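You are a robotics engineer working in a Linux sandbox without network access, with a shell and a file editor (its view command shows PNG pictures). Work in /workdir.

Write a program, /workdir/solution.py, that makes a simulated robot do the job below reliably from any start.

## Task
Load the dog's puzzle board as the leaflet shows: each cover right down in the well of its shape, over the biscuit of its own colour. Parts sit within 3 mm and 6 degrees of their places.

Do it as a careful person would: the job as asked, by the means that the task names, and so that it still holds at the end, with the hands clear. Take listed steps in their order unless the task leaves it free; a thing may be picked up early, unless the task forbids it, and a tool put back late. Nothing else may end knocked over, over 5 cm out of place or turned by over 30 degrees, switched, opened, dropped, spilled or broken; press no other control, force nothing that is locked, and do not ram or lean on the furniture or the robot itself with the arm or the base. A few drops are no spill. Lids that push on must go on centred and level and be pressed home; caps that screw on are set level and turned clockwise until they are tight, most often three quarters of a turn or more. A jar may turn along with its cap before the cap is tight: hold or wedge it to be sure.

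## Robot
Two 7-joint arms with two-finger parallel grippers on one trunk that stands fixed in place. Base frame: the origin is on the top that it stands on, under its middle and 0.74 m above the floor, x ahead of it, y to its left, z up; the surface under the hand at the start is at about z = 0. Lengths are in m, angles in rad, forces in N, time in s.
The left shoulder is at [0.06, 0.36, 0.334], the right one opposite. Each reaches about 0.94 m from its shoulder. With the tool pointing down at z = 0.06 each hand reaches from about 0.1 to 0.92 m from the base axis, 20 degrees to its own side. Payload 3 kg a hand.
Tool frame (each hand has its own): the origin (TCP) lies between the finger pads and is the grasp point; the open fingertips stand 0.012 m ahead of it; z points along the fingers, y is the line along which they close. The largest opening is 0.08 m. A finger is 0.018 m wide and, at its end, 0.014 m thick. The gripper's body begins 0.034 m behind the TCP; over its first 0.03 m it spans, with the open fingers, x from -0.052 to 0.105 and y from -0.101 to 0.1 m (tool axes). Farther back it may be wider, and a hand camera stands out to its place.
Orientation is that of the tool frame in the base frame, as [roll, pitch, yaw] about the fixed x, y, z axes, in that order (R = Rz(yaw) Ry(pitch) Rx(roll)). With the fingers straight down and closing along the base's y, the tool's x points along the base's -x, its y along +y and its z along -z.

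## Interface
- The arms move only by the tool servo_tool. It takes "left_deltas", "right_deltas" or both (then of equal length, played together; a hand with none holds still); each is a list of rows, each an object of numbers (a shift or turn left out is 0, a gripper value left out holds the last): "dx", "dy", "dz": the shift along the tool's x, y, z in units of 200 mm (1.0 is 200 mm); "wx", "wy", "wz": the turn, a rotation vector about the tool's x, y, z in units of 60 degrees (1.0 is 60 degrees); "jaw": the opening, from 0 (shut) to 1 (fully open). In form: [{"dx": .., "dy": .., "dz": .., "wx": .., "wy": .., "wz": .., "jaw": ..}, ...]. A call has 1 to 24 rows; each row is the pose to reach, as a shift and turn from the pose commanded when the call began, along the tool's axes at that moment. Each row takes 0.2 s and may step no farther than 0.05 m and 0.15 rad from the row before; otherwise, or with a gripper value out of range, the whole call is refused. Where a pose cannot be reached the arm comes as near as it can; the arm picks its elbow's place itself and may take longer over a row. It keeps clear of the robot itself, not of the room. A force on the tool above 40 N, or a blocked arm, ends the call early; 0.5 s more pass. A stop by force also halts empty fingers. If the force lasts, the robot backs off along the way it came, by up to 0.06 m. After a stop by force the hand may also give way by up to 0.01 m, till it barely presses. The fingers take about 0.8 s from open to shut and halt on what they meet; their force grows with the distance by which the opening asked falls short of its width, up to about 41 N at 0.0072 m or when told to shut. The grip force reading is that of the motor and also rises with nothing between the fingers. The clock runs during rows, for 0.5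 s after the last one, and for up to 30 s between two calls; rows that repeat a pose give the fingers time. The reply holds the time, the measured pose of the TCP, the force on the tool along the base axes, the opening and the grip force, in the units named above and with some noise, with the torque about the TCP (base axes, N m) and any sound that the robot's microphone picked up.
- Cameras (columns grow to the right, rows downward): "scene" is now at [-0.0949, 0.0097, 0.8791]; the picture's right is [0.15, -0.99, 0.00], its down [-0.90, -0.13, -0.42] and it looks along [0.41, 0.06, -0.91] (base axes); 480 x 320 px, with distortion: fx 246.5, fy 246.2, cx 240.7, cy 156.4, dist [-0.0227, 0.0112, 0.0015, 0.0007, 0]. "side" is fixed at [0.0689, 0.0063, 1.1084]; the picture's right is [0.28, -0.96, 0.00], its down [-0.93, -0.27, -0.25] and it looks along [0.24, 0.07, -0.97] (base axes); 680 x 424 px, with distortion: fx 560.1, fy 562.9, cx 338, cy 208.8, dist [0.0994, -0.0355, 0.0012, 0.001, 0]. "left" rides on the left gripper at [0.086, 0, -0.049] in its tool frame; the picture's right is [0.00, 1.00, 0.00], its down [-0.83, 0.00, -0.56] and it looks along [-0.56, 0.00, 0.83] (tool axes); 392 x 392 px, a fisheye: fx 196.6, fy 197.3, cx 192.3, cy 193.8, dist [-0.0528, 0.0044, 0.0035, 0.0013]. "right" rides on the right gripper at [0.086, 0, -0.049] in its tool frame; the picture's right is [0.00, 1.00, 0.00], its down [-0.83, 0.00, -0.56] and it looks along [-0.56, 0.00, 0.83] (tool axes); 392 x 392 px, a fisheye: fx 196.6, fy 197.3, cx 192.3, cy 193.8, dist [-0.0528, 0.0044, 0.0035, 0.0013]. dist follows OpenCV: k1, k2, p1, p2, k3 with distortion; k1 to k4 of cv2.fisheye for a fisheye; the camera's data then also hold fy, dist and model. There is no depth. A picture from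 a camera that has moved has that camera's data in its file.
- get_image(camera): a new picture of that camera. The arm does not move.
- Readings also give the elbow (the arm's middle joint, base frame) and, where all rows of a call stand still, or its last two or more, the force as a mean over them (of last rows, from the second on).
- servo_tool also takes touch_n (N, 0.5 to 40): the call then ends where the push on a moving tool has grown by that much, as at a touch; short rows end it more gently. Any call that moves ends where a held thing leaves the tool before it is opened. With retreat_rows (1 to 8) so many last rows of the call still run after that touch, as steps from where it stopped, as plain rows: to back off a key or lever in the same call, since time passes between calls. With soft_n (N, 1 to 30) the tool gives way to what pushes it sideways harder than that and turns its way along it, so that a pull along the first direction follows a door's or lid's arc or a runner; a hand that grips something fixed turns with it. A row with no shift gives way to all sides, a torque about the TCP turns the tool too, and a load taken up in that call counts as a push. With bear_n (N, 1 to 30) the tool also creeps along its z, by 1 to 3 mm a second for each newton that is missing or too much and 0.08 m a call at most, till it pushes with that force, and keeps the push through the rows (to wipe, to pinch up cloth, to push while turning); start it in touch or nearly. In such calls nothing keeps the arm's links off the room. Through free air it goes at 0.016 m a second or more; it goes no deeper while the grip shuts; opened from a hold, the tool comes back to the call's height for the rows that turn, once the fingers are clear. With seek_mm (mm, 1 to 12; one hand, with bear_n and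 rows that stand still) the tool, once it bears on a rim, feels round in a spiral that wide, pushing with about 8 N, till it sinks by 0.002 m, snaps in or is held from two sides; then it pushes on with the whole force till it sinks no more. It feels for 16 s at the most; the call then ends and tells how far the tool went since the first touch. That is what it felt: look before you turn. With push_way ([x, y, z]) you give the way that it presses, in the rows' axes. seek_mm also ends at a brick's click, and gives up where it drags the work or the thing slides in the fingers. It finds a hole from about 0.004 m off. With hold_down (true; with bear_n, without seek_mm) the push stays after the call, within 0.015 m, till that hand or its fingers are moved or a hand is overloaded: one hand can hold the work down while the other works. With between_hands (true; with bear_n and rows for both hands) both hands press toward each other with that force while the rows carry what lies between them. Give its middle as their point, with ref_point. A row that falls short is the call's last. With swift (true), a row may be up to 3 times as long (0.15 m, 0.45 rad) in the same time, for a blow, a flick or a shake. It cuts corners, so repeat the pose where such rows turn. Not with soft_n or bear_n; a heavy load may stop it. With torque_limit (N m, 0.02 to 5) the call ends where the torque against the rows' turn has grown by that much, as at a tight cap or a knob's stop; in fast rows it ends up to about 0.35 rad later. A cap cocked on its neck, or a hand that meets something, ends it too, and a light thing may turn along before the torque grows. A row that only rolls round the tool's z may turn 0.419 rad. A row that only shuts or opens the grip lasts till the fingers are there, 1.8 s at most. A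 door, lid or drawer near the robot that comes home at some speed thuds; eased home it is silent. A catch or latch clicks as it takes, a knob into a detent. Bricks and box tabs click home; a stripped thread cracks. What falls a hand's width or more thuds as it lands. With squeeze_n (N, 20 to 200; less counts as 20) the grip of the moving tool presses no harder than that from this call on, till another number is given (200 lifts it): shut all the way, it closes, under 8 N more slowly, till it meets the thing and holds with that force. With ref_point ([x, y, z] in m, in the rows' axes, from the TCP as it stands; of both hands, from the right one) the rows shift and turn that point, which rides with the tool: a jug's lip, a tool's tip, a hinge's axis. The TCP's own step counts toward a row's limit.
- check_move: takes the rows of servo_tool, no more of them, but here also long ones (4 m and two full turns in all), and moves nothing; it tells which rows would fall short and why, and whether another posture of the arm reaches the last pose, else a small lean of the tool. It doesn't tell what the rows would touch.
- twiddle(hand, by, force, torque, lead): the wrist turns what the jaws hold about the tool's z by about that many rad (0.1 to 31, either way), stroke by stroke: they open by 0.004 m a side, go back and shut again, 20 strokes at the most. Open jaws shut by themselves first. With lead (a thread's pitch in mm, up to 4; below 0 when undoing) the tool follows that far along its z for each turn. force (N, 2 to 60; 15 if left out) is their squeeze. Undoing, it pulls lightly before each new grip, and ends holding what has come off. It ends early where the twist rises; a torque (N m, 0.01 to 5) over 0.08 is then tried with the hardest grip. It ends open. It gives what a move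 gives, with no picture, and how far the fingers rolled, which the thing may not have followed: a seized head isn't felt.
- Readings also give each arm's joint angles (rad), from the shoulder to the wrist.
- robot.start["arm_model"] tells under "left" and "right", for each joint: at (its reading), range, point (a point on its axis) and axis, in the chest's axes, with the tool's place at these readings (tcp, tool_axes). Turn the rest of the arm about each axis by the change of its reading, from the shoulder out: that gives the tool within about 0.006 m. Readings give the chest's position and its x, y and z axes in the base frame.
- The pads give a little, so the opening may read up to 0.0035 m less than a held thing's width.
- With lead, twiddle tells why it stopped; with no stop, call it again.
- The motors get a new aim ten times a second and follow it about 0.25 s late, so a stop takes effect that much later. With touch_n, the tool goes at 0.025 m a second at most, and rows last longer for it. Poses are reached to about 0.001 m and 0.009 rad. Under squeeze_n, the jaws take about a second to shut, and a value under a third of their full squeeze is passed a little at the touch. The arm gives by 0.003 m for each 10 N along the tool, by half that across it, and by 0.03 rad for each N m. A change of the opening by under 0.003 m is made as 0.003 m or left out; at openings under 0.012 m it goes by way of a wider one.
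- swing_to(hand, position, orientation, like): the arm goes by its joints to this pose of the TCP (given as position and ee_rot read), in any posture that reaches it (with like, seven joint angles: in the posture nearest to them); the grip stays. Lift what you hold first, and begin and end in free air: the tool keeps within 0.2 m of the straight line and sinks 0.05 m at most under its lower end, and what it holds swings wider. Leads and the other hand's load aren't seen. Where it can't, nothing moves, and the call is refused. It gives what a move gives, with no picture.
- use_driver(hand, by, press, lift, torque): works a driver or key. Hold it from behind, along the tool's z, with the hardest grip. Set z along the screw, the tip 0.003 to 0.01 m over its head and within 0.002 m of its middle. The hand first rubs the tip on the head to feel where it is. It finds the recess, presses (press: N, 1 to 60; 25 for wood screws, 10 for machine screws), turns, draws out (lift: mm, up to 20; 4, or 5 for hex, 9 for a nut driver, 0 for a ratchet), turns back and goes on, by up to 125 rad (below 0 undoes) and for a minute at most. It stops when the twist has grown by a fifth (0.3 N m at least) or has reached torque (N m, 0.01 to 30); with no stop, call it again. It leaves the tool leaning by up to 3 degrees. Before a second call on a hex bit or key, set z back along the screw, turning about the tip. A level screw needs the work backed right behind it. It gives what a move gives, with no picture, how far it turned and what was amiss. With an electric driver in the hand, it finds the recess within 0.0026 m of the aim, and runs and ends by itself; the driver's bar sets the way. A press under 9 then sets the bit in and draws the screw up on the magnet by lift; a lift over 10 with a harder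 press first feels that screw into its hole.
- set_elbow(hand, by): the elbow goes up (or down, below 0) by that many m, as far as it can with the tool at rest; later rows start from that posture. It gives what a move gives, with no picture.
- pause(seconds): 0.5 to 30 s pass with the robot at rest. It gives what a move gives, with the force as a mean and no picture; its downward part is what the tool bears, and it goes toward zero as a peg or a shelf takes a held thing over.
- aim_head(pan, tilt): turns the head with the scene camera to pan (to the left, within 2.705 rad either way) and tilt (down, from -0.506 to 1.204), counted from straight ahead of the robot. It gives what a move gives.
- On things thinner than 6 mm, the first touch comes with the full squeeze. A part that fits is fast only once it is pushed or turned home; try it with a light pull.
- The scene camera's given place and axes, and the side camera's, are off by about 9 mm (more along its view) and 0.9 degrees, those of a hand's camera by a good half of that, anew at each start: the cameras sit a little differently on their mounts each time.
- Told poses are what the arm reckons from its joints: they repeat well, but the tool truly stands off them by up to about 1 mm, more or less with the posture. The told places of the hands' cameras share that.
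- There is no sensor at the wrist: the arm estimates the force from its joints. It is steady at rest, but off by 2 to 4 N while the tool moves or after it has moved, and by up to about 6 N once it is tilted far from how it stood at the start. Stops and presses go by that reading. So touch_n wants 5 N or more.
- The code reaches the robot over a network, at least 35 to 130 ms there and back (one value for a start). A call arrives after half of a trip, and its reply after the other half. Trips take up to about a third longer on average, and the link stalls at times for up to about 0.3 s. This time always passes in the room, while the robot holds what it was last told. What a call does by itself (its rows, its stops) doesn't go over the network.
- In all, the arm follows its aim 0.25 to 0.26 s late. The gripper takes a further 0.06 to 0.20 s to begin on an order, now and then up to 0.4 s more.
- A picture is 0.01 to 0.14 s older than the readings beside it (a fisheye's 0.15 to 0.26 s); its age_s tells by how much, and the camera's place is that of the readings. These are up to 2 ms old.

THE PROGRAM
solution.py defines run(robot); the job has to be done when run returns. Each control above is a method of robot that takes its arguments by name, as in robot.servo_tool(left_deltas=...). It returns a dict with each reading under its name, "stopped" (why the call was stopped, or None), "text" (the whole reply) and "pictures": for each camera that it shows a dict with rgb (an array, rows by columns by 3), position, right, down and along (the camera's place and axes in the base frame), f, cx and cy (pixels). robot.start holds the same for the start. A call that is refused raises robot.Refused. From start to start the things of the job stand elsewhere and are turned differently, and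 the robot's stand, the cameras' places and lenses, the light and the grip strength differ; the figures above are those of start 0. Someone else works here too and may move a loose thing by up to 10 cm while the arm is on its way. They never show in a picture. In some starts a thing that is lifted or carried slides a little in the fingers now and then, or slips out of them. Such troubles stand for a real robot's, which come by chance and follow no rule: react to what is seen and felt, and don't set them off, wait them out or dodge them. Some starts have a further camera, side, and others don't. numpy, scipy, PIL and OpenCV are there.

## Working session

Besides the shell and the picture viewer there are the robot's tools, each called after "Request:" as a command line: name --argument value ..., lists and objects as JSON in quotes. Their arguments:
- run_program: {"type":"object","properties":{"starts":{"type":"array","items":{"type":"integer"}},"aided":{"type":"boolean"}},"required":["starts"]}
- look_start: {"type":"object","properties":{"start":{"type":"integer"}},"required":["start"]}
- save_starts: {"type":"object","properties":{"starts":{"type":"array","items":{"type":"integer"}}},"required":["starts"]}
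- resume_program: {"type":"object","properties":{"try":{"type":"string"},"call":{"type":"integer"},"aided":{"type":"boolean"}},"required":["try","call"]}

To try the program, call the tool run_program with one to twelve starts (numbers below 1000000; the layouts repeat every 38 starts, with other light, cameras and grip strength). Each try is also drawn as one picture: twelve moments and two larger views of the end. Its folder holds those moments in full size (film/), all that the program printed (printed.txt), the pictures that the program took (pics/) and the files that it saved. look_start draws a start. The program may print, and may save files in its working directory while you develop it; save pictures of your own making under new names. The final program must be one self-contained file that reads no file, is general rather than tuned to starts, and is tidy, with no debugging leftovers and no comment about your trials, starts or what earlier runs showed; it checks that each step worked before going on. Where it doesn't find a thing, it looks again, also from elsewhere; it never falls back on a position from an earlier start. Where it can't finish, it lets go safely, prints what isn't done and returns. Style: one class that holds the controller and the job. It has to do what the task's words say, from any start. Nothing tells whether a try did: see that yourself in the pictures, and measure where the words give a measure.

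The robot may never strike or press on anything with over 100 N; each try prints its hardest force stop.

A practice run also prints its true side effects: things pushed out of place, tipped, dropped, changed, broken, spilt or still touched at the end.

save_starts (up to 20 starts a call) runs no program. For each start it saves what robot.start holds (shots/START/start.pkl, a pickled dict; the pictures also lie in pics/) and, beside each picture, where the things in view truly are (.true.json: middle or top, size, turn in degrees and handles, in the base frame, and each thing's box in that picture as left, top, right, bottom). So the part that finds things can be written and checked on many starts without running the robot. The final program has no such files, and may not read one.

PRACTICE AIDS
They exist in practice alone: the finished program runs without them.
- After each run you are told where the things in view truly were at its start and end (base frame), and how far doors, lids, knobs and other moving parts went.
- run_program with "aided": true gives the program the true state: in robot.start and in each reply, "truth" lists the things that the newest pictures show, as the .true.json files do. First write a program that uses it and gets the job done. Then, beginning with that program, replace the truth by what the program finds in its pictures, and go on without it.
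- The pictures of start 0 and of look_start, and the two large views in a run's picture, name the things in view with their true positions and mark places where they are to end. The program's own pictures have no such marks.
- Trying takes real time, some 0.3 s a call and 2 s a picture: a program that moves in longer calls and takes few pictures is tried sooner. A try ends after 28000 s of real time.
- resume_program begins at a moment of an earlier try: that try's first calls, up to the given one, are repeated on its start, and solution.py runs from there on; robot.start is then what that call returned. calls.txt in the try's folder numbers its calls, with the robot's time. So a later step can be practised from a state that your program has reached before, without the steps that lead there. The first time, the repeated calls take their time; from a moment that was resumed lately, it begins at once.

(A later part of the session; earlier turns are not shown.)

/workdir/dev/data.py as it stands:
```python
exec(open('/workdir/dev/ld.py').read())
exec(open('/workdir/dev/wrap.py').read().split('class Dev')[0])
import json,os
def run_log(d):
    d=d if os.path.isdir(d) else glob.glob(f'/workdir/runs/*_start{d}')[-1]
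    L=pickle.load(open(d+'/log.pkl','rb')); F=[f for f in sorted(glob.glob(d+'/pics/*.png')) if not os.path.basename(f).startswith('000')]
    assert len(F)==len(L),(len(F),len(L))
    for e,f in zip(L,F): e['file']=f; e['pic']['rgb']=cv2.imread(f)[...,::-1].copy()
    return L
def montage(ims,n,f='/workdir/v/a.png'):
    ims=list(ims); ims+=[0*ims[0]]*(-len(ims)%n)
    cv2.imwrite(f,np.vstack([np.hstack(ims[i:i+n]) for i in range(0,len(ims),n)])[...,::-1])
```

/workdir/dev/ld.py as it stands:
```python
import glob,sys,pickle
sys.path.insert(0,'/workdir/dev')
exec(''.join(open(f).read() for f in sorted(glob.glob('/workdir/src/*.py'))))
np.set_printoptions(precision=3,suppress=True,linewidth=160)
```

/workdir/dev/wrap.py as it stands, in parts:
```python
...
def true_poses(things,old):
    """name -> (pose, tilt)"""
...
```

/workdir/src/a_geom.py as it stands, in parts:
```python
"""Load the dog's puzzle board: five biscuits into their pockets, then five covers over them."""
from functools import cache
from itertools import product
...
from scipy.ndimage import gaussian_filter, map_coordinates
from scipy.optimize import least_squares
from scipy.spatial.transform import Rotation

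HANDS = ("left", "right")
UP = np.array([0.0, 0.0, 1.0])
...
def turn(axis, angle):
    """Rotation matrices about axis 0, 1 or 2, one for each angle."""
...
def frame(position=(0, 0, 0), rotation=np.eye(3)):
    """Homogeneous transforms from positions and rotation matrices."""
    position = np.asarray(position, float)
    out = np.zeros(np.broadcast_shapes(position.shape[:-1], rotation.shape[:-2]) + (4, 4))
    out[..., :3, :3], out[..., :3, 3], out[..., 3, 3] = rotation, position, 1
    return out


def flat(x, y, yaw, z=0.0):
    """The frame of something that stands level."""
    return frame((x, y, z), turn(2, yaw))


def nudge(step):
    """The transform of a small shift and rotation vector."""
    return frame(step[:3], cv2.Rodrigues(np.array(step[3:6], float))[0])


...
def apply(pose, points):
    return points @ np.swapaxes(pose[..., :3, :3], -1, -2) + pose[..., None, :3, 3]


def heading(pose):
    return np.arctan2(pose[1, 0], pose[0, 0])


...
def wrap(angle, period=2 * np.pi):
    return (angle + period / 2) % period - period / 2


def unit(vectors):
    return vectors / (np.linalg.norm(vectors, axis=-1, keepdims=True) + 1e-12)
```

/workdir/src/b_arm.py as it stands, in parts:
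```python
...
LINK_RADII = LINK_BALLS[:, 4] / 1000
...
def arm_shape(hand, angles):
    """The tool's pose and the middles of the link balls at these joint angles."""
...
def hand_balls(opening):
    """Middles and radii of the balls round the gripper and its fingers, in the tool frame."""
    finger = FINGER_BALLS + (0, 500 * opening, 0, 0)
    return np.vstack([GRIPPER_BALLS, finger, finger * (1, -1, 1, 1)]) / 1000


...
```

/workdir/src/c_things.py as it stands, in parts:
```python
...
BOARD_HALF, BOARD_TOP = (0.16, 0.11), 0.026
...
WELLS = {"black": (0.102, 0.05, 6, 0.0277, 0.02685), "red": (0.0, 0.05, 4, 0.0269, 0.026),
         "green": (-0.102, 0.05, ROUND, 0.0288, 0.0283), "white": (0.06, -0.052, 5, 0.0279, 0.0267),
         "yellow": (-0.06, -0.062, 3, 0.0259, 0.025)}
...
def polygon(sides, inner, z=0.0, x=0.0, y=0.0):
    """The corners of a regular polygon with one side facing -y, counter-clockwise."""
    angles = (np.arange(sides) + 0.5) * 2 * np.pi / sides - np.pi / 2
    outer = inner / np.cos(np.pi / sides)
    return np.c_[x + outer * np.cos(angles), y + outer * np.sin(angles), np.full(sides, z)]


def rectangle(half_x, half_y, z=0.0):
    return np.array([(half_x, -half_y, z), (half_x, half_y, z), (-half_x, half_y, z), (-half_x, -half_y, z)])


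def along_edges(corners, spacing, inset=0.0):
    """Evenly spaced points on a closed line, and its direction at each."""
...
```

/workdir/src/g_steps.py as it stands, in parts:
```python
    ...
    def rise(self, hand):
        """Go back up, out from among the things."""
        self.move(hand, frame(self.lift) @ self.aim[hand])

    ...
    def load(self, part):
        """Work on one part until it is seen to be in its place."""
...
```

View /workdir/v/a.png

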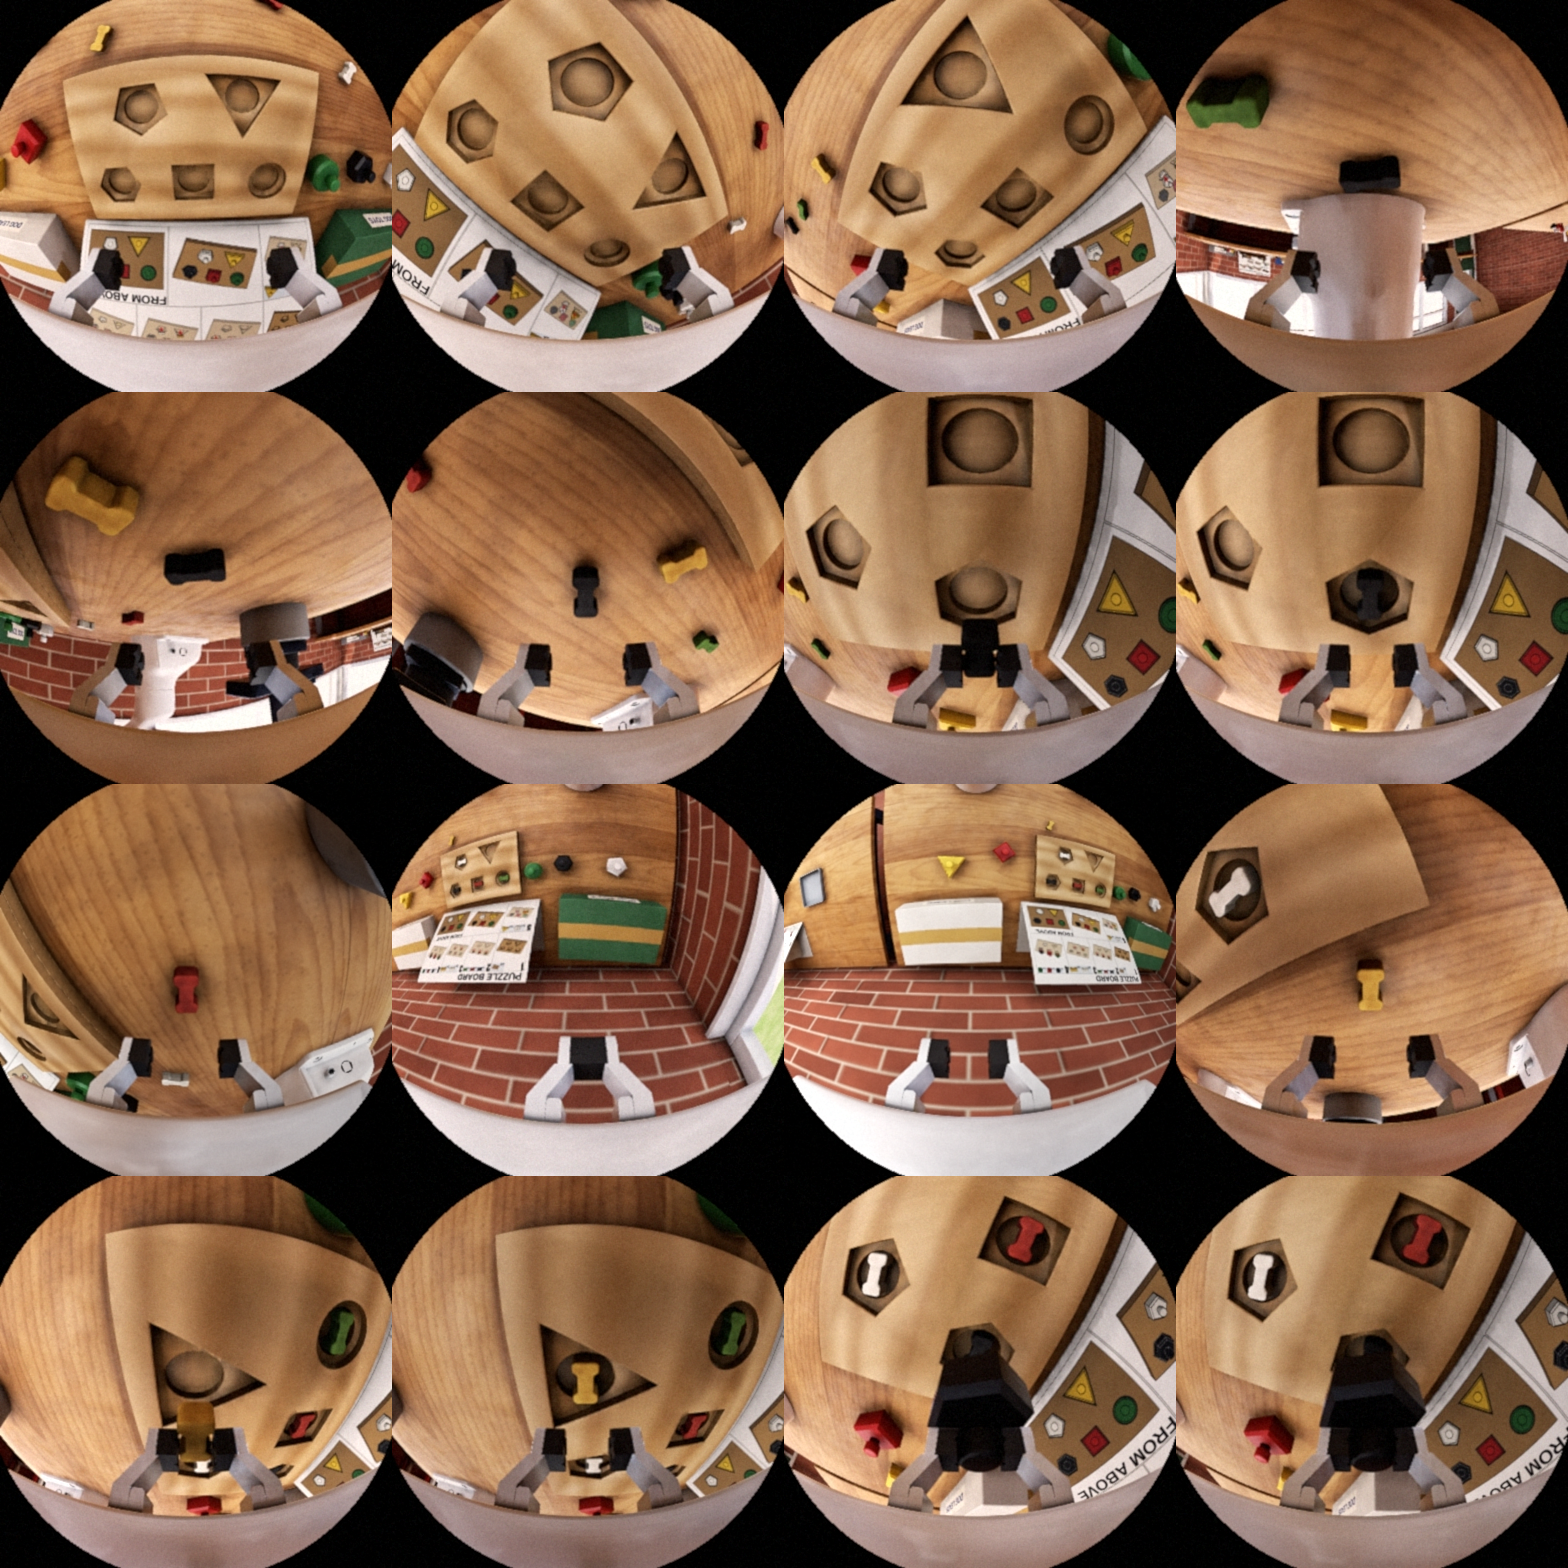

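```bash
cd /workdir; export OMP_NUM_THREADS=1; python - <<'E'
exec(open('/workdir/dev/data.py').read())
L=run_log('65')
for i in (0,1): print({k:v for k,v in L[i]['pic'].items() if k!='rgb'})
print(L[1]['truth'][0]); print([t for t in L[0]['truth'] if 'carton' in t['name'] or 'leaf' in t['name']])
# mean of all left pictures: gripper mask
ims=[]
for s in ('65','72','46'):
    L=run_log(s)
    for c in HANDS:
        A=np.array([e['pic']['rgb'] for e in L if e['cam']==c]).astype(float)
        ims.append(np.clip(A.mean(0)*1.4,0,255).astype(np.uint8))
montage(ims,3)
E
cat dev/room.py | head -20; cat dev/mast.py | head -24
```

```text
{'position': array([-0.094,  0.004,  0.879]), 'right': array([ 0.064, -0.998,  0.   ]), 'down': array([-0.907, -0.058, -0.418]), 'along': array([ 0.417,  0.026, -0.908]), 'f': 226.9, 'cx': 240.7, 'cy': 156.4, 'fy': 226.6, 'dist': array([-0.023,  0.011,  0.002,  0.001,  0.   ]), 'model': 'radial', 'age_s': 0.024}
{'position': array([ 0.299, -0.004,  0.244]), 'right': array([0.001, 1.   , 0.001]), 'down': array([ 0.827, -0.001,  0.562]), 'along': array([ 0.562,  0.   , -0.827]), 'f': 196.6, 'cx': 192.3, 'cy': 193.8, 'fy': 197.3, 'dist': array([-0.053,  0.004,  0.004,  0.001]), 'model': 'fisheye', 'age_s': 0.216}
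{'name': 'puzzle board', 'centre': [0.385, -0.005, 0.013], 'size': [0.32, 0.22, 0.026], 'yaw': -88.0, 'tilt': 0, 'foot_top_z': [0.0, 0.026]}
[]
import sys; sys.path.insert(0,'dev')
from cam import *
import pickle
np.set_printoptions(precision=3,suppress=True)
L=pickle.load(open('runs/005_start0/log.pkl','rb'))
v=View(L[3][2]['pictures']['scene'])
f=lambda x,y:np.array([(x-720)/1.5,(y-480)/1.5])
for n,p,z in [('table front left',f(752,880),0),('front right',f(1363,877),0),('back left',f(832,560),0),('left mid',f(802,690),0),('back right',f(1286,558),0),('mast front',f(1077,777),0.06),('mast l',f(1055,815),0.02),('mast r',f(1099,815),0.02),('baseL back',f(915,860),0),('baseL side',f(967,790),0),('leaf bl',f(980,631),0),('leaf br',f(1126,614),0),('leaf tl',f(949,514),.265),('leaf tr',f(1127,494),.265)]:
    P=onz(v,p,z); print(n,P, (P-[.628,.079,0])@Rz(np.radians(-83)) if 'leaf' in n else '')
v=View(L[1][2]['pictures']['scene']); print(v.c)
im=v.rgb[...,::-1].copy()
for y,col in [(0.72,(0,255,0)),(0.76,(255,0,0))]:
  for z in [0,.2,.4,.5]:
    P=np.c_[np.linspace(-.1,.78,30),np.full(30,y),np.full(30,z)]
    for u in v.proj(P): cv2.circle(im,tuple(np.round(u).astype(int)),1,col,-1)
cv2.imwrite('v/a.png',cv2.resize(im,None,fx=2,fy=2))
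exec(open('/workdir/dev/ld.py').read())
from cam import View
out=[]
for s in range(38):
    d=pickle.load(open(f'shots/{s}/start.pkl','rb')); v=View(d['pictures']['side']); u=v.proj(np.array([0.02,0,0.05]))
    if not(60<u[0]<620 and 60<u[1]<364) or np.hypot(*v.c[:2])<0.3: continue
    k=3; u=u.astype(int); im=cv2.resize(v.rgb[u[1]-60:u[1]+60,u[0]-60:u[0]+60,::-1],None,fx=k,fy=k,interpolation=cv2.INTER_CUBIC)
    f=lambda P:((v.proj(P)-u+60.5)*k).astype(np.int32)
    cv2.polylines(im,[f(polygon(30,.045))],True,(0,255,0))
    for z,c in((.05,(255,255,0)),(.1,(0,0,255))): cv2.polylines(im,[f(rectangle(.05,.022,z)+[.02,0,0])],True,c)
    cv2.putText(im,f'{s} {v.c.round(2)}',(2,12),0,.45,(255,255,255)); out.append(im)
print(len(out)); out=(out*4)[:4]
cv2.imwrite('v/a.png',np.hstack(out))
L,_=pickle.load(open('runs/009_start21/log.pkl','rb')); v=View(L[3][2]['pictures']['left'],pickle.load(open('dev/fix21.pkl','rb'))['left'])
X,Z=np.meshgrid(np.arange(-.12,.12,.0006667),np.arange(.2,-.04,-.0006667)); print(v.c)
im=v.sample(np.stack([X,0*X,Z],-1))[:360,:360,::-1]; im=(255*(im/255.)**.6).astype(np.uint8).copy()
f=lambda P:((v.proj(P)))
k=3; im=cv2.resize((255*(v.rgb[160:280,0:120,::-1]/255.)**.6).astype(np.uint8),None,fx=k,fy=k,interpolation=cv2.INTER_CUBIC); f=lambda P:((v.proj(P)-[0,160]+.5)*k).astype(np.int32)
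cv2.polylines(im,[f(polygon(30,.045))],True,(0,255,0))
for z,c in((.05,(255,255,0)),(.1,(0,0,255))): cv2.polylines(im,[f(rectangle(.05,.022,z)+[.02,0,0])],True,c)
cv2.imwrite('v/a.png',np.hstack(out[:3]+[im]))
```

View /workdir/v/a.png

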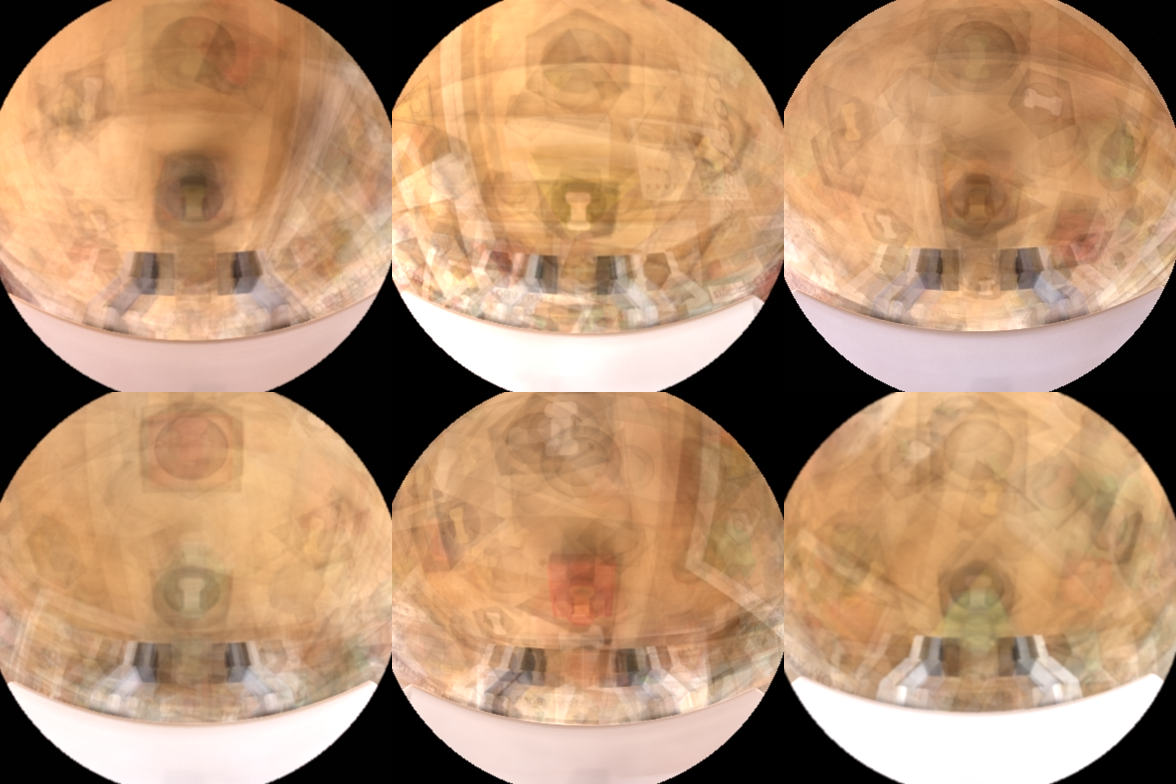

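```bash
cd /workdir; export OMP_NUM_THREADS=1; cat > src/d1_camera.py <<'E'
# ---------------------------------------------------------------- cameras

def distort(lens, points):
    """Pixels of points that are given in the camera's frame."""
    fisheye, fx, fy, cx, cy, *k = lens
    x, y, z = np.moveaxis(points, -1, 0)
    if fisheye:
        radius = np.hypot(x, y) + 1e-12
        angle = np.arctan2(radius, z)
        scale = angle * np.polyval(k[::-1] + [1], angle ** 2) / radius
        u, v = x * scale, y * scale
    else:
        x, y = np.clip([x, y] / np.maximum(z, 1e-6), -3, 3)
        square = x * x + y * y
        scale = np.polyval([k[4], k[1], k[0], 1], square) + 2 * k[2] * y + 2 * k[3] * x
        u, v = x * scale + k[3] * square, y * scale + k[2] * square
    return np.stack([fx * u + cx, fy * v + cy], -1)


@cache
def pixel_rays(lens, height, width):
    """The direction in which each pixel looks, in the camera's frame."""
    fisheye, fx, fy, cx, cy, *k = lens
    pixels = np.dstack(np.meshgrid(np.arange(width), np.arange(height))).astype(float)
    plain = (pixels - (cx, cy)) / (fx, fy)
    for _ in range(10):
        radius = np.linalg.norm(plain, axis=-1, keepdims=True)
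        rays = np.dstack([plain * np.sinc(radius / np.pi), np.cos(radius)] if fisheye else [plain, np.ones_like(radius)])
        plain = plain + (pixels - distort(lens, rays)) / (fx, fy)
    return unit(rays).astype(np.float32)


def new_view(camera, picture):
    """A picture with its lens and the told pose of its camera."""
    axes = Rotation.from_matrix(np.array([picture["right"], picture["down"], picture["along"]]).T).as_matrix()
    lens = (picture.get("model") == "fisheye", picture["f"], picture.get("fy", picture["f"]), picture["cx"],
            picture["cy"], *picture.get("dist", np.zeros(5)))
    rgb = np.asarray(picture["rgb"], np.float32)
    return SimpleNamespace(camera=camera, lens=lens, told=frame(picture["position"], axes), rgb=rgb,
                           rays=pixel_rays(lens, *rgb.shape[:2]), smooth=gaussian_filter(rgb, (0.6, 0.6, 0)))


def project(view, points, eye=None):
    eye = view.pose if eye is None else eye
    return distort(view.lens, (points - eye[:3, 3]) @ eye[:3, :3])


def sample(image, pixels, outside=0.0):
    """The values of an image between its pixels."""
    if image.ndim == 3:
        return np.stack([sample(layer, pixels, outside) for layer in np.moveaxis(image, -1, 0)], -1)
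    return map_coordinates(image, [pixels[..., 1], pixels[..., 0]], order=1, cval=outside)


def on_level(origin, ways, height):
    """Where rays from a point meet a level plane; far away for those that don't."""
    with np.errstate(divide="ignore"):
        length = (height - origin[..., 2]) / ways[..., 2]
    return origin + ways * np.where(length > 0, np.minimum(length, 9), 9)[..., None]


def box(pose, low, high):
    """A solid that hides what lies behind it: its pose and its two corners."""
    return pose, np.array(low, np.float32), np.array(high, np.float32)


def depth_of(view, boxes, balls):
    """How far each pixel sees before it meets one of these solids."""
    depth = np.where(view.rays[..., 2] > (0.46 if view.lens[0] else 0), np.float32(9), 0)
    for pose, low, high in boxes:
        eye = (np.linalg.inv(pose) @ view.pose).astype(np.float32)
        ways = np.tensordot(eye[:3, :3], view.rays, (1, 2)) + 1e-9
        one, other = ((corner - eye[:3, 3])[:, None, None] / ways for corner in (low, high))
        near, far = np.minimum(one, other).max(0), np.maximum(one, other).min(0)
        depth = np.where((near < far) & (near > 0), np.minimum(depth, near), depth)
    for middle, radius in zip(apply(np.linalg.inv(view.pose), balls[:, :3]).astype(np.float32), balls[:, 3]):
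        distance = np.linalg.norm(middle)
        if distance > radius + 0.005 and middle[2] > -radius:
            covered = view.rays @ middle > np.sqrt(distance ** 2 - radius ** 2)
            depth[covered] = np.minimum(depth[covered], distance - radius / 2)
    return depth


# ---------------------------------------------------------------- fitting edges

def profiles(view, points, ways, reach):
    """Lines of pixels across the edges that run through these points; they run out to the right of each edge."""
    pixels = project(view, points)
    along = unit(project(view, points + 1e-4 * ways) - pixels)
    across = along[:, ::-1] * (-1, 1)
    steps = np.arange(-reach - 2, reach + 2.01, 0.5)
    lines = pixels[:, None] + steps[:, None] * across[:, None]
    colours = sum(sample(view.smooth, lines + side * along[:, None]) for side in (-0.8, 0, 0.8)) / 3
    return SimpleNamespace(pixels=pixels, across=across, steps=steps, lines=lines, colours=colours)


def strongest(cut, rise, favour, least):
    """On each line the pixel where the rise peaks, counted by favour, and whether it is strong enough."""
    peaks = np.zeros(rise.shape, bool)
    peaks[:, 4:-4] = (rise[:, 4:-4] >= rise[:, 3:-5]) & (rise[:, 4:-4] > rise[:, 5:-3])
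    merit = peaks * favour * (1 - 0.5 * (cut.steps / cut.steps[-1]) ** 2)
    best, line = np.maximum(merit.argmax(1), 1), np.arange(len(rise))
    before, top, after = (rise[line, best + side] for side in (-1, 0, 1))
    offset = cut.steps[best] + 0.25 * np.clip((before - after) / (before - 2 * top + after - 1e-9), -1, 1)
    return cut.pixels + offset[:, None] * cut.across, merit[line, best] > least


def align(spread, reaches, measure, start=None):
    """The small changes, within their likely spread, that best lay modelled edges on those of the pictures.

    measure(changes, reach) gives a function from changes to the misses in pixels, and the number of edge points.
    The share of these that end on an edge is given too."""
    changes = np.zeros(len(spread)) if start is None else start.copy()
    for reach in reaches:
        misses, count = measure(changes, reach)
        width = max(0.35, reach / 4)
        for _ in range(3):
            now = misses(changes)
            slopes = np.array([misses(changes + 0.01 * step) - now for step in np.diag(spread)]) / 0.01
            weights = 0.15 / (width ** 2 + now ** 2)
            normal = slopes * weights @ slopes.T + np.eye(len(spread))
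            changes -= spread * np.linalg.solve(normal, slopes * weights @ now + changes / spread)
    return changes, np.count_nonzero(abs(misses(changes)) < 0.8) / max(count, 1)


# ---------------------------------------------------------------- seeing the board

RIMS = [polygon(sides, inner, BOARD_TOP, x, y) for x, y, sides, inner, _ in WELLS.values()]


def on_board_top(points):
    """Which points, in the board's frame, are over its top face and not over a well."""
    solid = (abs(points[..., :2]) < BOARD_HALF).all(-1)
    for x, y, sides, inner, _ in WELLS.values():
        facing = turn(2, np.arange(sides) * 2 * np.pi / sides)[:, :2, 1]
        solid &= ((x, y) - points[..., :2]).dot(facing.T).max(-1) > inner
    return solid


def find_board(view):
    """Where the board's outline and wells best match the picture as it would look from straight above."""
    pitch, half = 0.003, 68
    grid = np.stack(np.meshgrid(np.arange(-0.1, 0.9, pitch), np.arange(-0.6, 0.6, pitch), BOARD_TOP), -1)[:, :, 0]
    pixels = project(view, grid)
    light = gaussian_filter(np.log(sample(view.smooth.mean(-1), pixels) + 8), 0.7)
    slope = np.dstack(np.gradient(light))
    slope *= ((sample(view.depth, pixels) > 8) / (np.linalg.norm(slope, axis=-1) + 0.04))[..., None]
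    patch = np.stack(np.meshgrid(*[np.arange(-half, half + 1) * pitch] * 2, 0), -1)[:, :, 0]
    found = []
    for yaw in np.radians(np.arange(0, 360, 3)):
        local = patch @ turn(2, yaw)
        weight = np.where((abs(local[..., :2]) < np.subtract(BOARD_HALF, 0.012)).all(-1), 1, 0.4)[..., None]
        template = weight * np.dstack(np.gradient(gaussian_filter(on_board_top(local) * 1.0, 0.8)))
        scores = cv2.matchTemplate(slope.astype(np.float32), template.astype(np.float32), cv2.TM_CCORR)
        _, score, _, (column, row) = cv2.minMaxLoc(scores / np.linalg.norm(template, axis=-1).sum())
        found.append((score, *grid[row + half, column + half, :2], yaw))
    score, *place = max(found)
    return flat(*place) if score > 0.2 else None


def board_marks(view, board, reach):
    """Points on the edges of the board's top face, where the picture has them, and the way across each edge."""
    spacing = max(0.003, 2.5 * np.linalg.norm(view.pose[:3, 3] - board[:3, 3]) / view.lens[1])
    edges = [along_edges(rim[::-1], spacing, 0.003) for rim in RIMS]
    edges.append(along_edges(rectangle(*BOARD_HALF, BOARD_TOP), 2.5 * spacing, 0.008))
    points, ways = (np.vstack(pieces) for pieces in zip(*edges))
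    cut = profiles(view, apply(board, points), ways @ board[:3, :3].T, reach)
    distance = np.linalg.norm(apply(board, points) - view.pose[:3, 3], axis=1)
    open_to_view = sample(view.cluttered, cut.lines).min(1) > distance
    light = cut.colours.mean(-1)
    fall = -np.gradient(light, axis=1)
    found, strong = strongest(cut, fall, fall / (light.mean(1, keepdims=True) + 8), 0.015)
    keep = strong & open_to_view
    return points[keep], found[keep], cut.across[keep], np.count_nonzero(open_to_view)


def fit_board(views, board, mounts, spreads, reaches):
    """Fit the board's pose, and the mounts of the cameras named in spreads, to the edges in the views."""
    def unpack(changes):
        moved = dict(zip(spreads, changes[3:].reshape(-1, 6)))
        return board @ flat(*changes[:3]), {**mounts, **moved}

    def measure(changes, reach):
        pose, fitted = unpack(changes)
        for view in views:
            view.pose = view.told @ nudge(fitted[view.camera])
        marks = [board_marks(view, pose, reach * (1 if view.lens[0] else 0.5) // 0.5 * 0.5) for view in views]

        def misses(changes):
            pose, fitted = unpack(changes)
            return np.concatenate([
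                ((project(view, apply(pose, points), view.told @ nudge(fitted[view.camera])) - found) * across).sum(1)
                for view, (points, found, across, _) in zip(views, marks)])
        return misses, sum(mark[3] for mark in marks)

    start = np.concatenate([np.zeros(3)] + [mounts[camera] for camera in spreads])
    changes, share = align(np.concatenate([(0.02, 0.02, 0.05), *spreads.values()]), reaches, measure, start)
    return *unpack(changes), share


E
cat > dev/v1.py <<'E'
exec(open('/workdir/dev/data.py').read())
import time
from truth import layout
def base_balls():
    return np.array([(x,s*.36,z,r) for s in(1,-1) for x,z,r in((.06,.02,.078),(.06,.09,.066),(0,0,.1),(-.04,0,.1))])
def make(e,mounts=None):
    v=new_view(e['cam'],e['pic']); v.pose=v.told@nudge(mounts[e['cam']] if mounts else np.zeros(6)); st=e['state']
    boxes=[box(frame(),(-.11,-.03,0),(.075,.03,.11)),box(frame(),(-.12,-.045,0),(0,.045,.75)),box(frame(),(-.057,-.057,0),(.057,.057,.06))]; balls=[base_balls()]
    for h in HANDS:
        tool=frame(st[h+'_position'],Rotation.from_euler('xyz',st[h+'_ee_rot']).as_matrix()); o=st[h+'_opening']/2
        balls.append(np.c_[arm_shape(h,np.array(st[h+'_joint angles']))[1],LINK_RADII+.008])
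        if h==e['cam']:
            v.tool=tool
            boxes.append(box(tool,(-.06,-.11,-.1),(.033,.11,-.033)))
            for t in(tool,tool@flat(0,0,np.pi)): boxes+=[box(t,(-.01,o-.001,-.014),(.01,o+.016,.013)),box(t,(-.013,o-.001,-.04),(.013,o+.031,-.008))]
        else: b=hand_balls(2*o); balls.append(np.c_[apply(tool,b[:,:3]),b[:,3]+.005])
    v.depth=v.cluttered=depth_of(v,boxes,np.vstack(balls)); return v
SP={'left':np.r_[[.004]*3,[.007]*3],'right':np.r_[[.004]*3,[.007]*3],'scene':np.r_[[.007]*3,[.012]*3]}
def calib(L,verbose=True):
    m={c:np.zeros(6) for c in SP}; V=[make(L[0])]; t0=time.time(); b=find_board(V[0]); t1=time.time()
    T=true_poses(L[1]['truth'],{})['puzzle board']; err=lambda b:np.r_[1000*(b-T)[:2,3],np.degrees(wrap(heading(b)-heading(T)))].round(1)
    o=[err(b)]
    b,m,sh=fit_board(V,b,m,{},(6,4,3,2)); o+=[err(b),round(sh,2)]
    for e in L[1:7]:
        if e['tag'][1]!='calibrate': break
        v=make(e,m); first=len(V)==1; V.append(v)
        if first:
            b2=find_board(v); o+=['hand',err(b2)]
            b,_,sh=fit_board([v],b2,m,{},(8,5,3)); o+=[round(sh,2)]
            # scene follows
            d=b@np.linalg.inv(bs); M=np.linalg.inv(V[0].told)@d@V[0].told; m['scene']=np.r_[M[:3,3],Rotation.from_matrix(M[:3,:3]).as_rotvec()]
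        else: b,m,sh=fit_board(V,b,m,SP,(12,8,5,3,2))
    if verbose: print(*o,'final',err(b),round(sh,2),f'{t1-t0:.1f}s {time.time()-t1:.1f}s',{k:(v*1000).round(1) for k,v in m.items()})
    return b,m
if __name__=='__main__':
    L=run_log('65'); ims=[]
    for i in(0,1,7,10,25,31):
        v=make(L[i]); im=v.rgb.astype(np.uint8); im[v.depth<8]=im[v.depth<8]//2+np.uint8([0,0,120]); ims.append(cv2.resize(im,(392,392)))
    montage(ims,3)
    for s in ('46','62','65','66','72','69','runs/012_start0','runs/012_start27'):
        L=run_log(s); T=true_poses(L[1]['truth'],{})['puzzle board']; err=lambda b:np.r_[1000*(b-T)[:2,3],np.degrees(wrap(heading(b)-heading(T)))].round(1)
        t0=time.time(); v=make(L[0]); t1=time.time(); b=find_board(v); t2=time.time(); print(s,err(b),err(find_board(make(L[1]))),t1-t0,t2-t1)
E
python dev/v1.py
```

```text
46 [ 357. -249.   -7.] [ 3.  0. -1.] 0.09478497505187988 2.3991918563842773
62 [413. 237. -96.] [-4.  0.  0.] 0.08876562118530273 2.422833204269409
65 [ 283. -178.  -95.] [-5. -1. -2.] 0.023199081420898438 2.408928871154785
66 [319. 469. 175.] [1. 1. 1.] 0.08405327796936035 2.3316001892089844
72 [ 380. -173.  -27.] [-4.  1.  0.] 0.09242105484008789 2.319068193435669
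69 [ 274. -198.   71.] [-2. -3. -1.] 0.08934760093688965 2.53629994392395
runs/012_start0 [289. 174. 112.] [-2.  3.  1.] 0.09324526786804199 2.567962408065796
runs/012_start27 [ 274.   74. -173.] [-2. -1.  1.] 0.09097886085510254 2.4646084308624268
```

View /workdir/v/a.png

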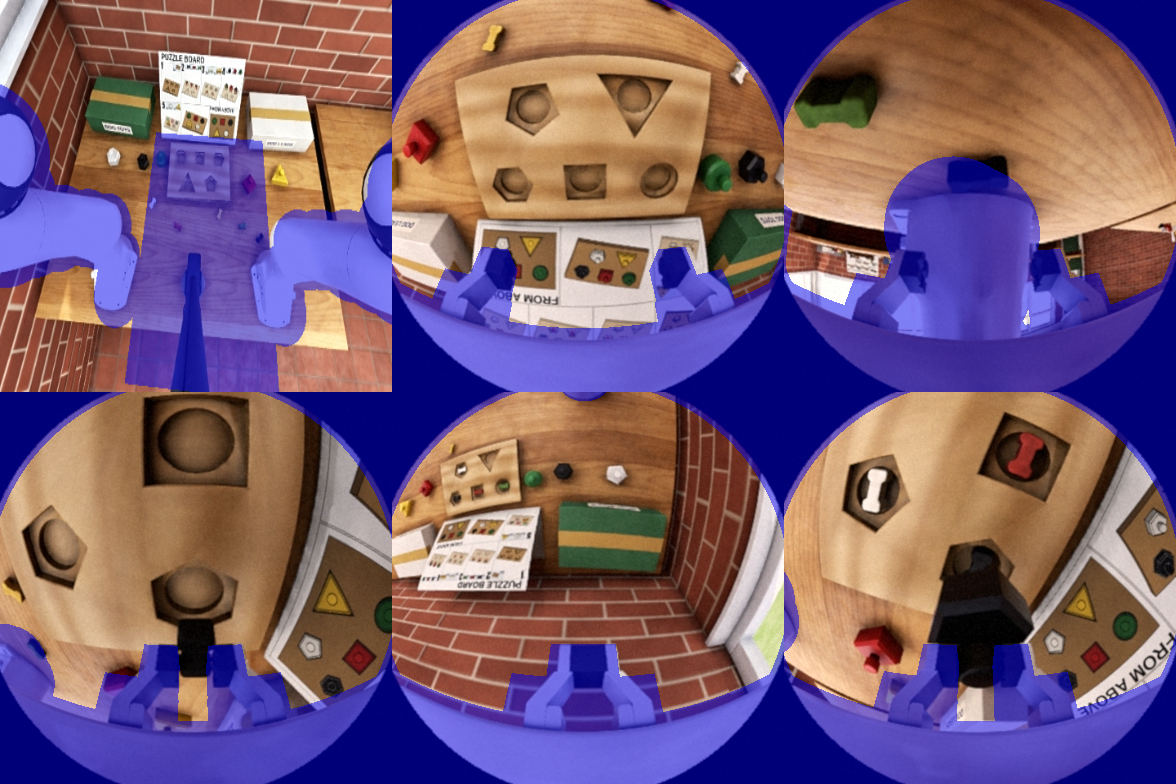

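```bash
cd /workdir; export OMP_NUM_THREADS=1; python - <<'E'
s=open('src/d1_camera.py').read()
a=s.index("    patch = np.stack("); b=s.index("        scores = cv2.match")
s=s[:a]+'''    patch = np.stack(np.meshgrid(*[np.arange(-half, half + 1) * pitch] * 2, 0), -1)[:, :, 0]
    weight = np.where((abs(patch[..., :2]) < np.subtract(BOARD_HALF, 0.012)).all(-1), 1, 0.4)
    model = np.dstack([gaussian_filter(on_board_top(patch) * 1.0, 0.8), weight])
    found = []
    for yaw in np.radians(np.arange(0, 360, 3)):
        turned = sample(model, (patch @ turn(2, yaw))[..., :2] / pitch + half)
        template = turned[..., 1:] * np.dstack(np.gradient(turned[..., 0]))
'''+s[b:]
open('src/d1_camera.py','w').write(s)
s=open('dev/v1.py').read()
s=s.replace("box(frame(),(-.12,-.045,0),(0,.045,.75))","box(frame(),(-.3,-.035,0),(0,.035,.25))").replace("; balls=[base_balls()]","; balls=[]\n    for y in(.36,-.36): boxes+=[box(frame((0,y,0)),(-.1,-.066,0),(.126,.066,.16)),box(frame((0,y,0)),(-.11,-.105,0),(.09,.105,.09))]")
open('dev/v1.py','w').write(s)
E
python dev/v1.py
```

```text
46 [ 3. 15. -1.] [ 3.  0. -1.] 0.09600830078125 0.9065253734588623
62 [-1.  9.  0.] [-4.  0.  0.] 0.08452224731445312 0.8702495098114014
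65 [-2. 26. -2.] [-5. -1. -2.] 0.025876998901367188 0.9112446308135986
66 [-14.   7.   1.] [1. 1. 1.] 0.0887916088104248 0.9001526832580566
72 [14. 16.  0.] [-4.  1.  0.] 0.09179902076721191 0.9461088180541992
69 [10.  0.  2.] [-2. -3. -1.] 0.08805990219116211 0.9824798107147217
runs/012_start0 [-14.   9.   1.] [-2.  3.  1.] 0.08911776542663574 0.9615120887756348
runs/012_start27 [ 19. -19.   1.] [-2. -1.  1.] 0.09020304679870605 0.9703311920166016
```

View /workdir/v/a.png

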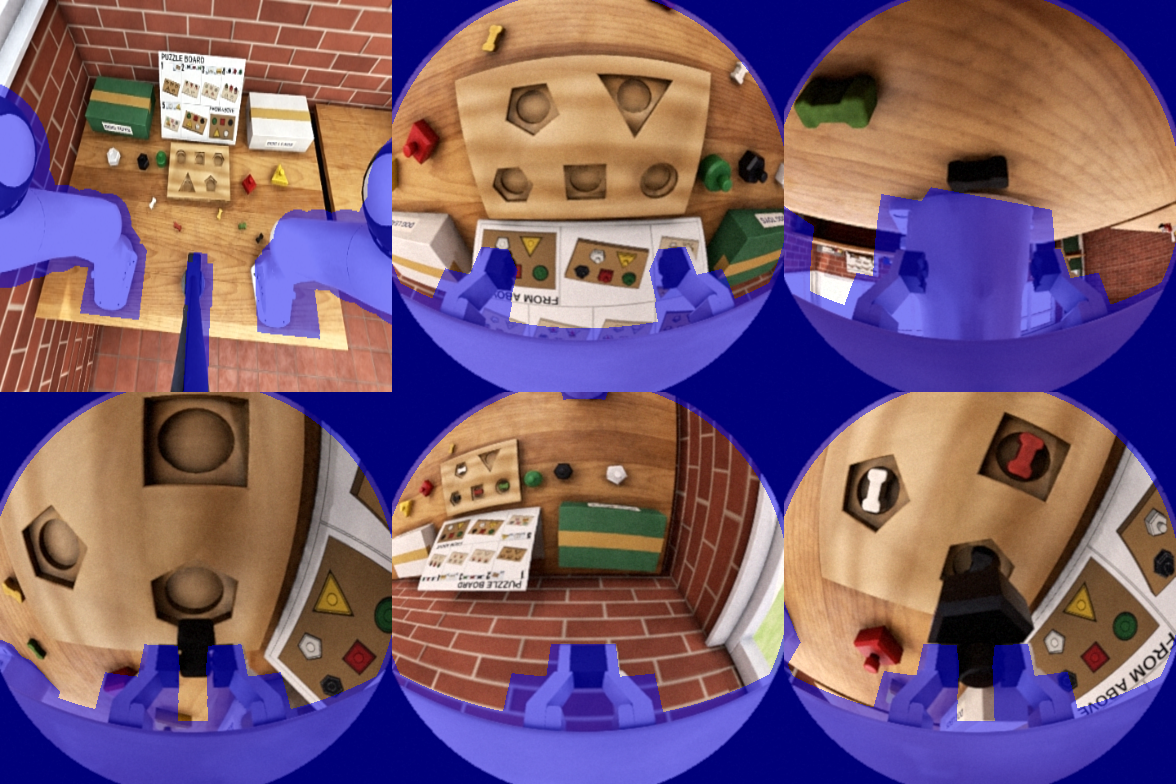

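```bash
cd /workdir; export OMP_NUM_THREADS=1; python - <<'E'
s=open('src/d1_camera.py').read()
a=s.index("def align(spread"); b=s.index("# ---------------------------------------------------------------- seeing the board")
s=s[:a]+'''def misses(view, marks, pose, eye=None):
    """By how many pixels the marked points of a thing at this pose miss the edges found for them."""
    return ((project(view, apply(pose, marks.points), eye) - marks.found) * marks.across).sum(1)


def solve(errors, spread, changes, width, rounds):
    """The changes, within their likely spread, that make most errors small; errors beyond width count little."""
    for _ in range(rounds):
        now = errors(changes)
        slopes = np.array([errors(changes + 0.01 * step) - now for step in np.diag(spread)]) / 0.01
        weighted = slopes * 0.3 / (width ** 2 + now ** 2)
        normal = weighted @ slopes.T + np.eye(len(spread))
        changes = changes - spread * np.linalg.solve(normal, weighted @ now + changes / spread)
    return changes


def align(view, mark, place, spread, reaches):
    """Lay a thing's edges on those of a picture. place gives its pose from small changes; mark finds the edges."""
    changes = np.zeros(len(spread))
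    for reach in reaches:
        marks = mark(place(changes), reach)
        changes = solve(lambda tried: misses(view, marks, place(tried)), np.array(spread), changes, max(0.35, reach / 4), 3)
    hits = np.count_nonzero(abs(misses(view, marks, place(changes))) < 1)
    return SimpleNamespace(view=view, pose=place(changes), marks=marks, hits=hits, share=hits / max(marks.sought, 1))


'''+s[b:]
a=s.index("    return points[keep], found[keep], cut.across[keep]")
s=s[:a]+'''    return SimpleNamespace(points=points[keep], found=found[keep], across=cut.across[keep], sought=open_to_view.sum())


def fit_board(view, guess, reach, floating=False):
    """Fit the board's edges from a guess; floating, it may also rise and tilt, to make up for the camera's errors."""
    spread = (0.01, 0.01, 0.008, 0.015, 0.015, 0.04) if floating else (0.01, 0.01, 1e-5, 1e-5, 1e-5, 0.04)
    reaches = [one for one in (12, 8, 5, 3, 2, 2) if one <= reach]
    return align(view, partial(board_marks, view), lambda changes: guess @ nudge(changes), spread, reaches)


def fit_mounts(fits, board):
    """The board's pose, and how each camera sits off its told pose, from fits of the board in several views."""
    def unpack(changes):
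        return board @ flat(*changes[:3]), dict(zip(MOUNT_SPREAD, map(nudge, changes[3:].reshape(-1, 6))))

    def errors(changes):
        pose, mounts = unpack(changes)
        return np.concatenate([misses(fit.view, fit.marks, pose, fit.view.told @ mounts[fit.view.camera]) for fit in fits])

    spread = np.r_[0.03, 0.03, 0.05, np.repeat(list(MOUNT_SPREAD.values()), 3)]
    changes = np.zeros(len(spread))
    for width in (5, 1.5, 0.4):
        changes = solve(errors, spread, changes, width, 4)
    return unpack(changes)


'''
s=s.replace("def distort(lens","""# How far each camera is likely to sit off its told pose: shift and turn.
MOUNT_SPREAD = {"scene": (0.007, 0.011), "left": (0.004, 0.006), "right": (0.004, 0.006)}


def distort(lens""",1)
open('src/d1_camera.py','w').write(s)
s=open('src/a_geom.py').read()
s=s.replace("from functools import cache","from functools import cache, partial").replace("from scipy.optimize import least_squares\n","")
open('src/a_geom.py','w').write(s)
s=open('dev/v1.py').read()
s=s.replace("v.told@nudge(mounts[e['cam']] if mounts else np.zeros(6))","v.told@(mounts[e['cam']] if mounts else np.eye(4))")
s=s[:s.index("SP=")]+'''
def vec(M): return np.r_[M[:3,3]*1000,Rotation.from_matrix(M[:3,:3]).as_rotvec()*1000].round(1)
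def calib(L,verbose=True):
    m={c:np.eye(4) for c in MOUNT_SPREAD}; t0=time.time()
    T=true_poses(L[1]['truth'],{})['puzzle board']; err=lambda b:np.r_[1000*(b-T)[:2,3],np.degrees(wrap(heading(b)-heading(T)))].round(1)
    F=[];o=[]
    for i,e in enumerate(L):
        if i and e['tag'][1]!='calibrate': break
        v=make(e,m)
        if i<2: b=find_board(v)
        f=fit_board(v,b,12 if i else 3,True); F.append(f); o.append(round(f.share,2))
        b,m=fit_mounts(F,b)
    res=[np.median(abs(misses(f.view,f.marks,b,f.view.told@m[f.view.camera]))).round(2) for f in F]
    if verbose: print(np.array(o),np.array(res),'final',err(b),f'{time.time()-t0:.1f}s',*[vec(v) for k,v in m.items()])
    return b,m,F
RUNS=('46','62','65','66','72','69','runs/012_start0','runs/012_start27')
if __name__=='__main__':
    for s in RUNS: calib(run_log(s))
'''
open('dev/v1.py','w').write(s)
E
python dev/v1.py
```

```text
[0.97 0.98 0.98 0.94 0.97 0.96 0.93] [0.16 0.17 0.18 0.2  0.15 0.16 0.31] final [-0.3  0.5 -0.4] 2.9s [ 5.  -0.2  2.1 -1.1  9.9 -4.6] [  4.3  -2.  -10.1  -0.6 -11.3   2.4] [ -2.8   5.1 -10.7  -4.7  15.    0.3]
[0.95 0.99 0.97 0.96 1.   0.97 0.94] [0.22 0.16 0.29 0.28 0.18 0.34 0.22] final [-0.3 -0.1 -0.2] 2.7s [ 1.3 -0.8  0.2  1.8  7.1  8.8] [-0.5  4.7 -2.5 -2.8 -1.5 -4.9] [2.1 2.8 5.8 3.1 8.5 4.7]
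[0.95 0.99 0.98 0.95 0.99 0.98 0.95] [0.17 0.16 0.43 0.31 0.18 0.34 0.42] final [ 0.6  0.3 -0.6] 2.8s [ 6.7  0.1 -2.2  1.  20.4 -4.4] [-0.9  5.1  0.9 -0.9  1.   5.1] [ 4.1 -1.4 -9.3 -6.7  5.6 -0.5]
[0.92 1.   0.99 0.97 1.   0.97 0.98] [0.24 0.18 0.37 0.33 0.23 0.34 0.32] final [ 1.1  0.9 -0.2] 2.8s [ 0.  -6.   3.5  7.5  2.7  6.4] [ 0.2 -0.9  4.3 -1.4 -1.  -1. ] [-1.7 -1.8 -0.9  5.2  0.3 -0.1]
[0.97 0.99 0.97 0.96 0.99 0.98 0.96] [0.18 0.17 0.19 0.17 0.15 0.23 0.19] final [-0.5  0.5  0.3] 2.9s [  3.    5.6  -2.7 -10.1  11.6   8. ] [-1.7  4.8 -4.2 -1.6  4.5  5.4] [-0.1  2.8 -6.  -1.4  7.7  1.3]
[1.   0.99 1.   0.97 0.99 0.99 0.96] [0.15 0.18 0.23 0.28 0.17 0.32 0.27] final [-0.3 -0.   0.2] 2.6s [ 0.7  0.8  9.6 -7.7  0.9  5.2] [ 3.4  2.3 -1.9  0.9  2.5  0.4] [ -3.2   2.5   7.4 -16.9  -1.5  -0.6]
[0.99 0.99 0.97 0.95 0.99 0.98 0.96] [0.18 0.23 0.26 0.2  0.17 0.16 0.24] final [-0.8  0.9 -0.2] 2.6s [ 2.8 -3.2 -0.9  7.1  6.1  9.5] [-2.1  1.   0.5 -1.1  3.3  4.6] [ 3.3 -1.5 -2.4  1.3 -3.4 -7.3]
[0.99 1.   0.97 0.95 1.   0.98 0.97] [0.17 0.19 0.13 0.18 0.22 0.18 0.19] final [ 0.5 -0.5 -0.2] 2.7s [ -4.8   1.   18.9 -16.9 -10.6   1. ] [ 2.6  1.6  2.1  0.8 -5.7  4.5] [ 2.3  1.9 -3.1  7.3  1.2 -7.9]
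```

```bash
cd /workdir; export OMP_NUM_THREADS=1; cat > dev/v2.py <<'E'
exec(open('/workdir/dev/v1.py').read().split("if __name__")[0])
def load_run(s):
    L=run_log(s); f=os.path.dirname(L[0]['file'])+'/../cal.pkl'
    if not os.path.exists(f): pickle.dump(calib(L,False)[:2],open(f,'wb'))
    b,m=pickle.load(open(f,'rb')); known={}
    for e in L:
        T=true_poses(e['truth'] or [],known); known.update({k:v for k,v in T.items()}); e['T']=T; e['known']=dict(known); e['m']=m; e['b']=b
    return L
def crop(v,P,half,k,lines=(),gamma=.7):
    u=np.round(project(v,P[None])[0]).astype(int); M=np.array([[k,0,k*(half-u[0])+(k-1)/2],[0,k,k*(half-u[1])+(k-1)/2]],float)
    im=cv2.warpAffine(v.rgb,M,(2*half*k,2*half*k),flags=cv2.INTER_CUBIC); im=(255*np.clip(im/255,0,1)**gamma).astype(np.uint8)
    for pts,col in lines:
        for q in pts@M[:,:2].T+M[:,2]: cv2.circle(im,tuple(np.round(q*8).astype(int)),6,col,-1,cv2.LINE_AA,3)
    return im
if __name__=='__main__':
    ims=[]
    L=load_run('72')
    for e in L:
        if e['tag'][1:3]==['inspect','take'] and e['focus'] in e['T']:
            v=make(e,e['m']); P=e['T'][e['focus']]; c='cover' in e['focus']
            ims.append(cv2.resize(crop(v,P[:3,3]+UP*(.025 if c else .007),64 if c else 40,4),(384,384),interpolation=cv2.INTER_AREA if c else cv2.INTER_CUBIC))
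    montage(ims[-12:],4)
E
python dev/v2.py
```

```text
(no output)
```

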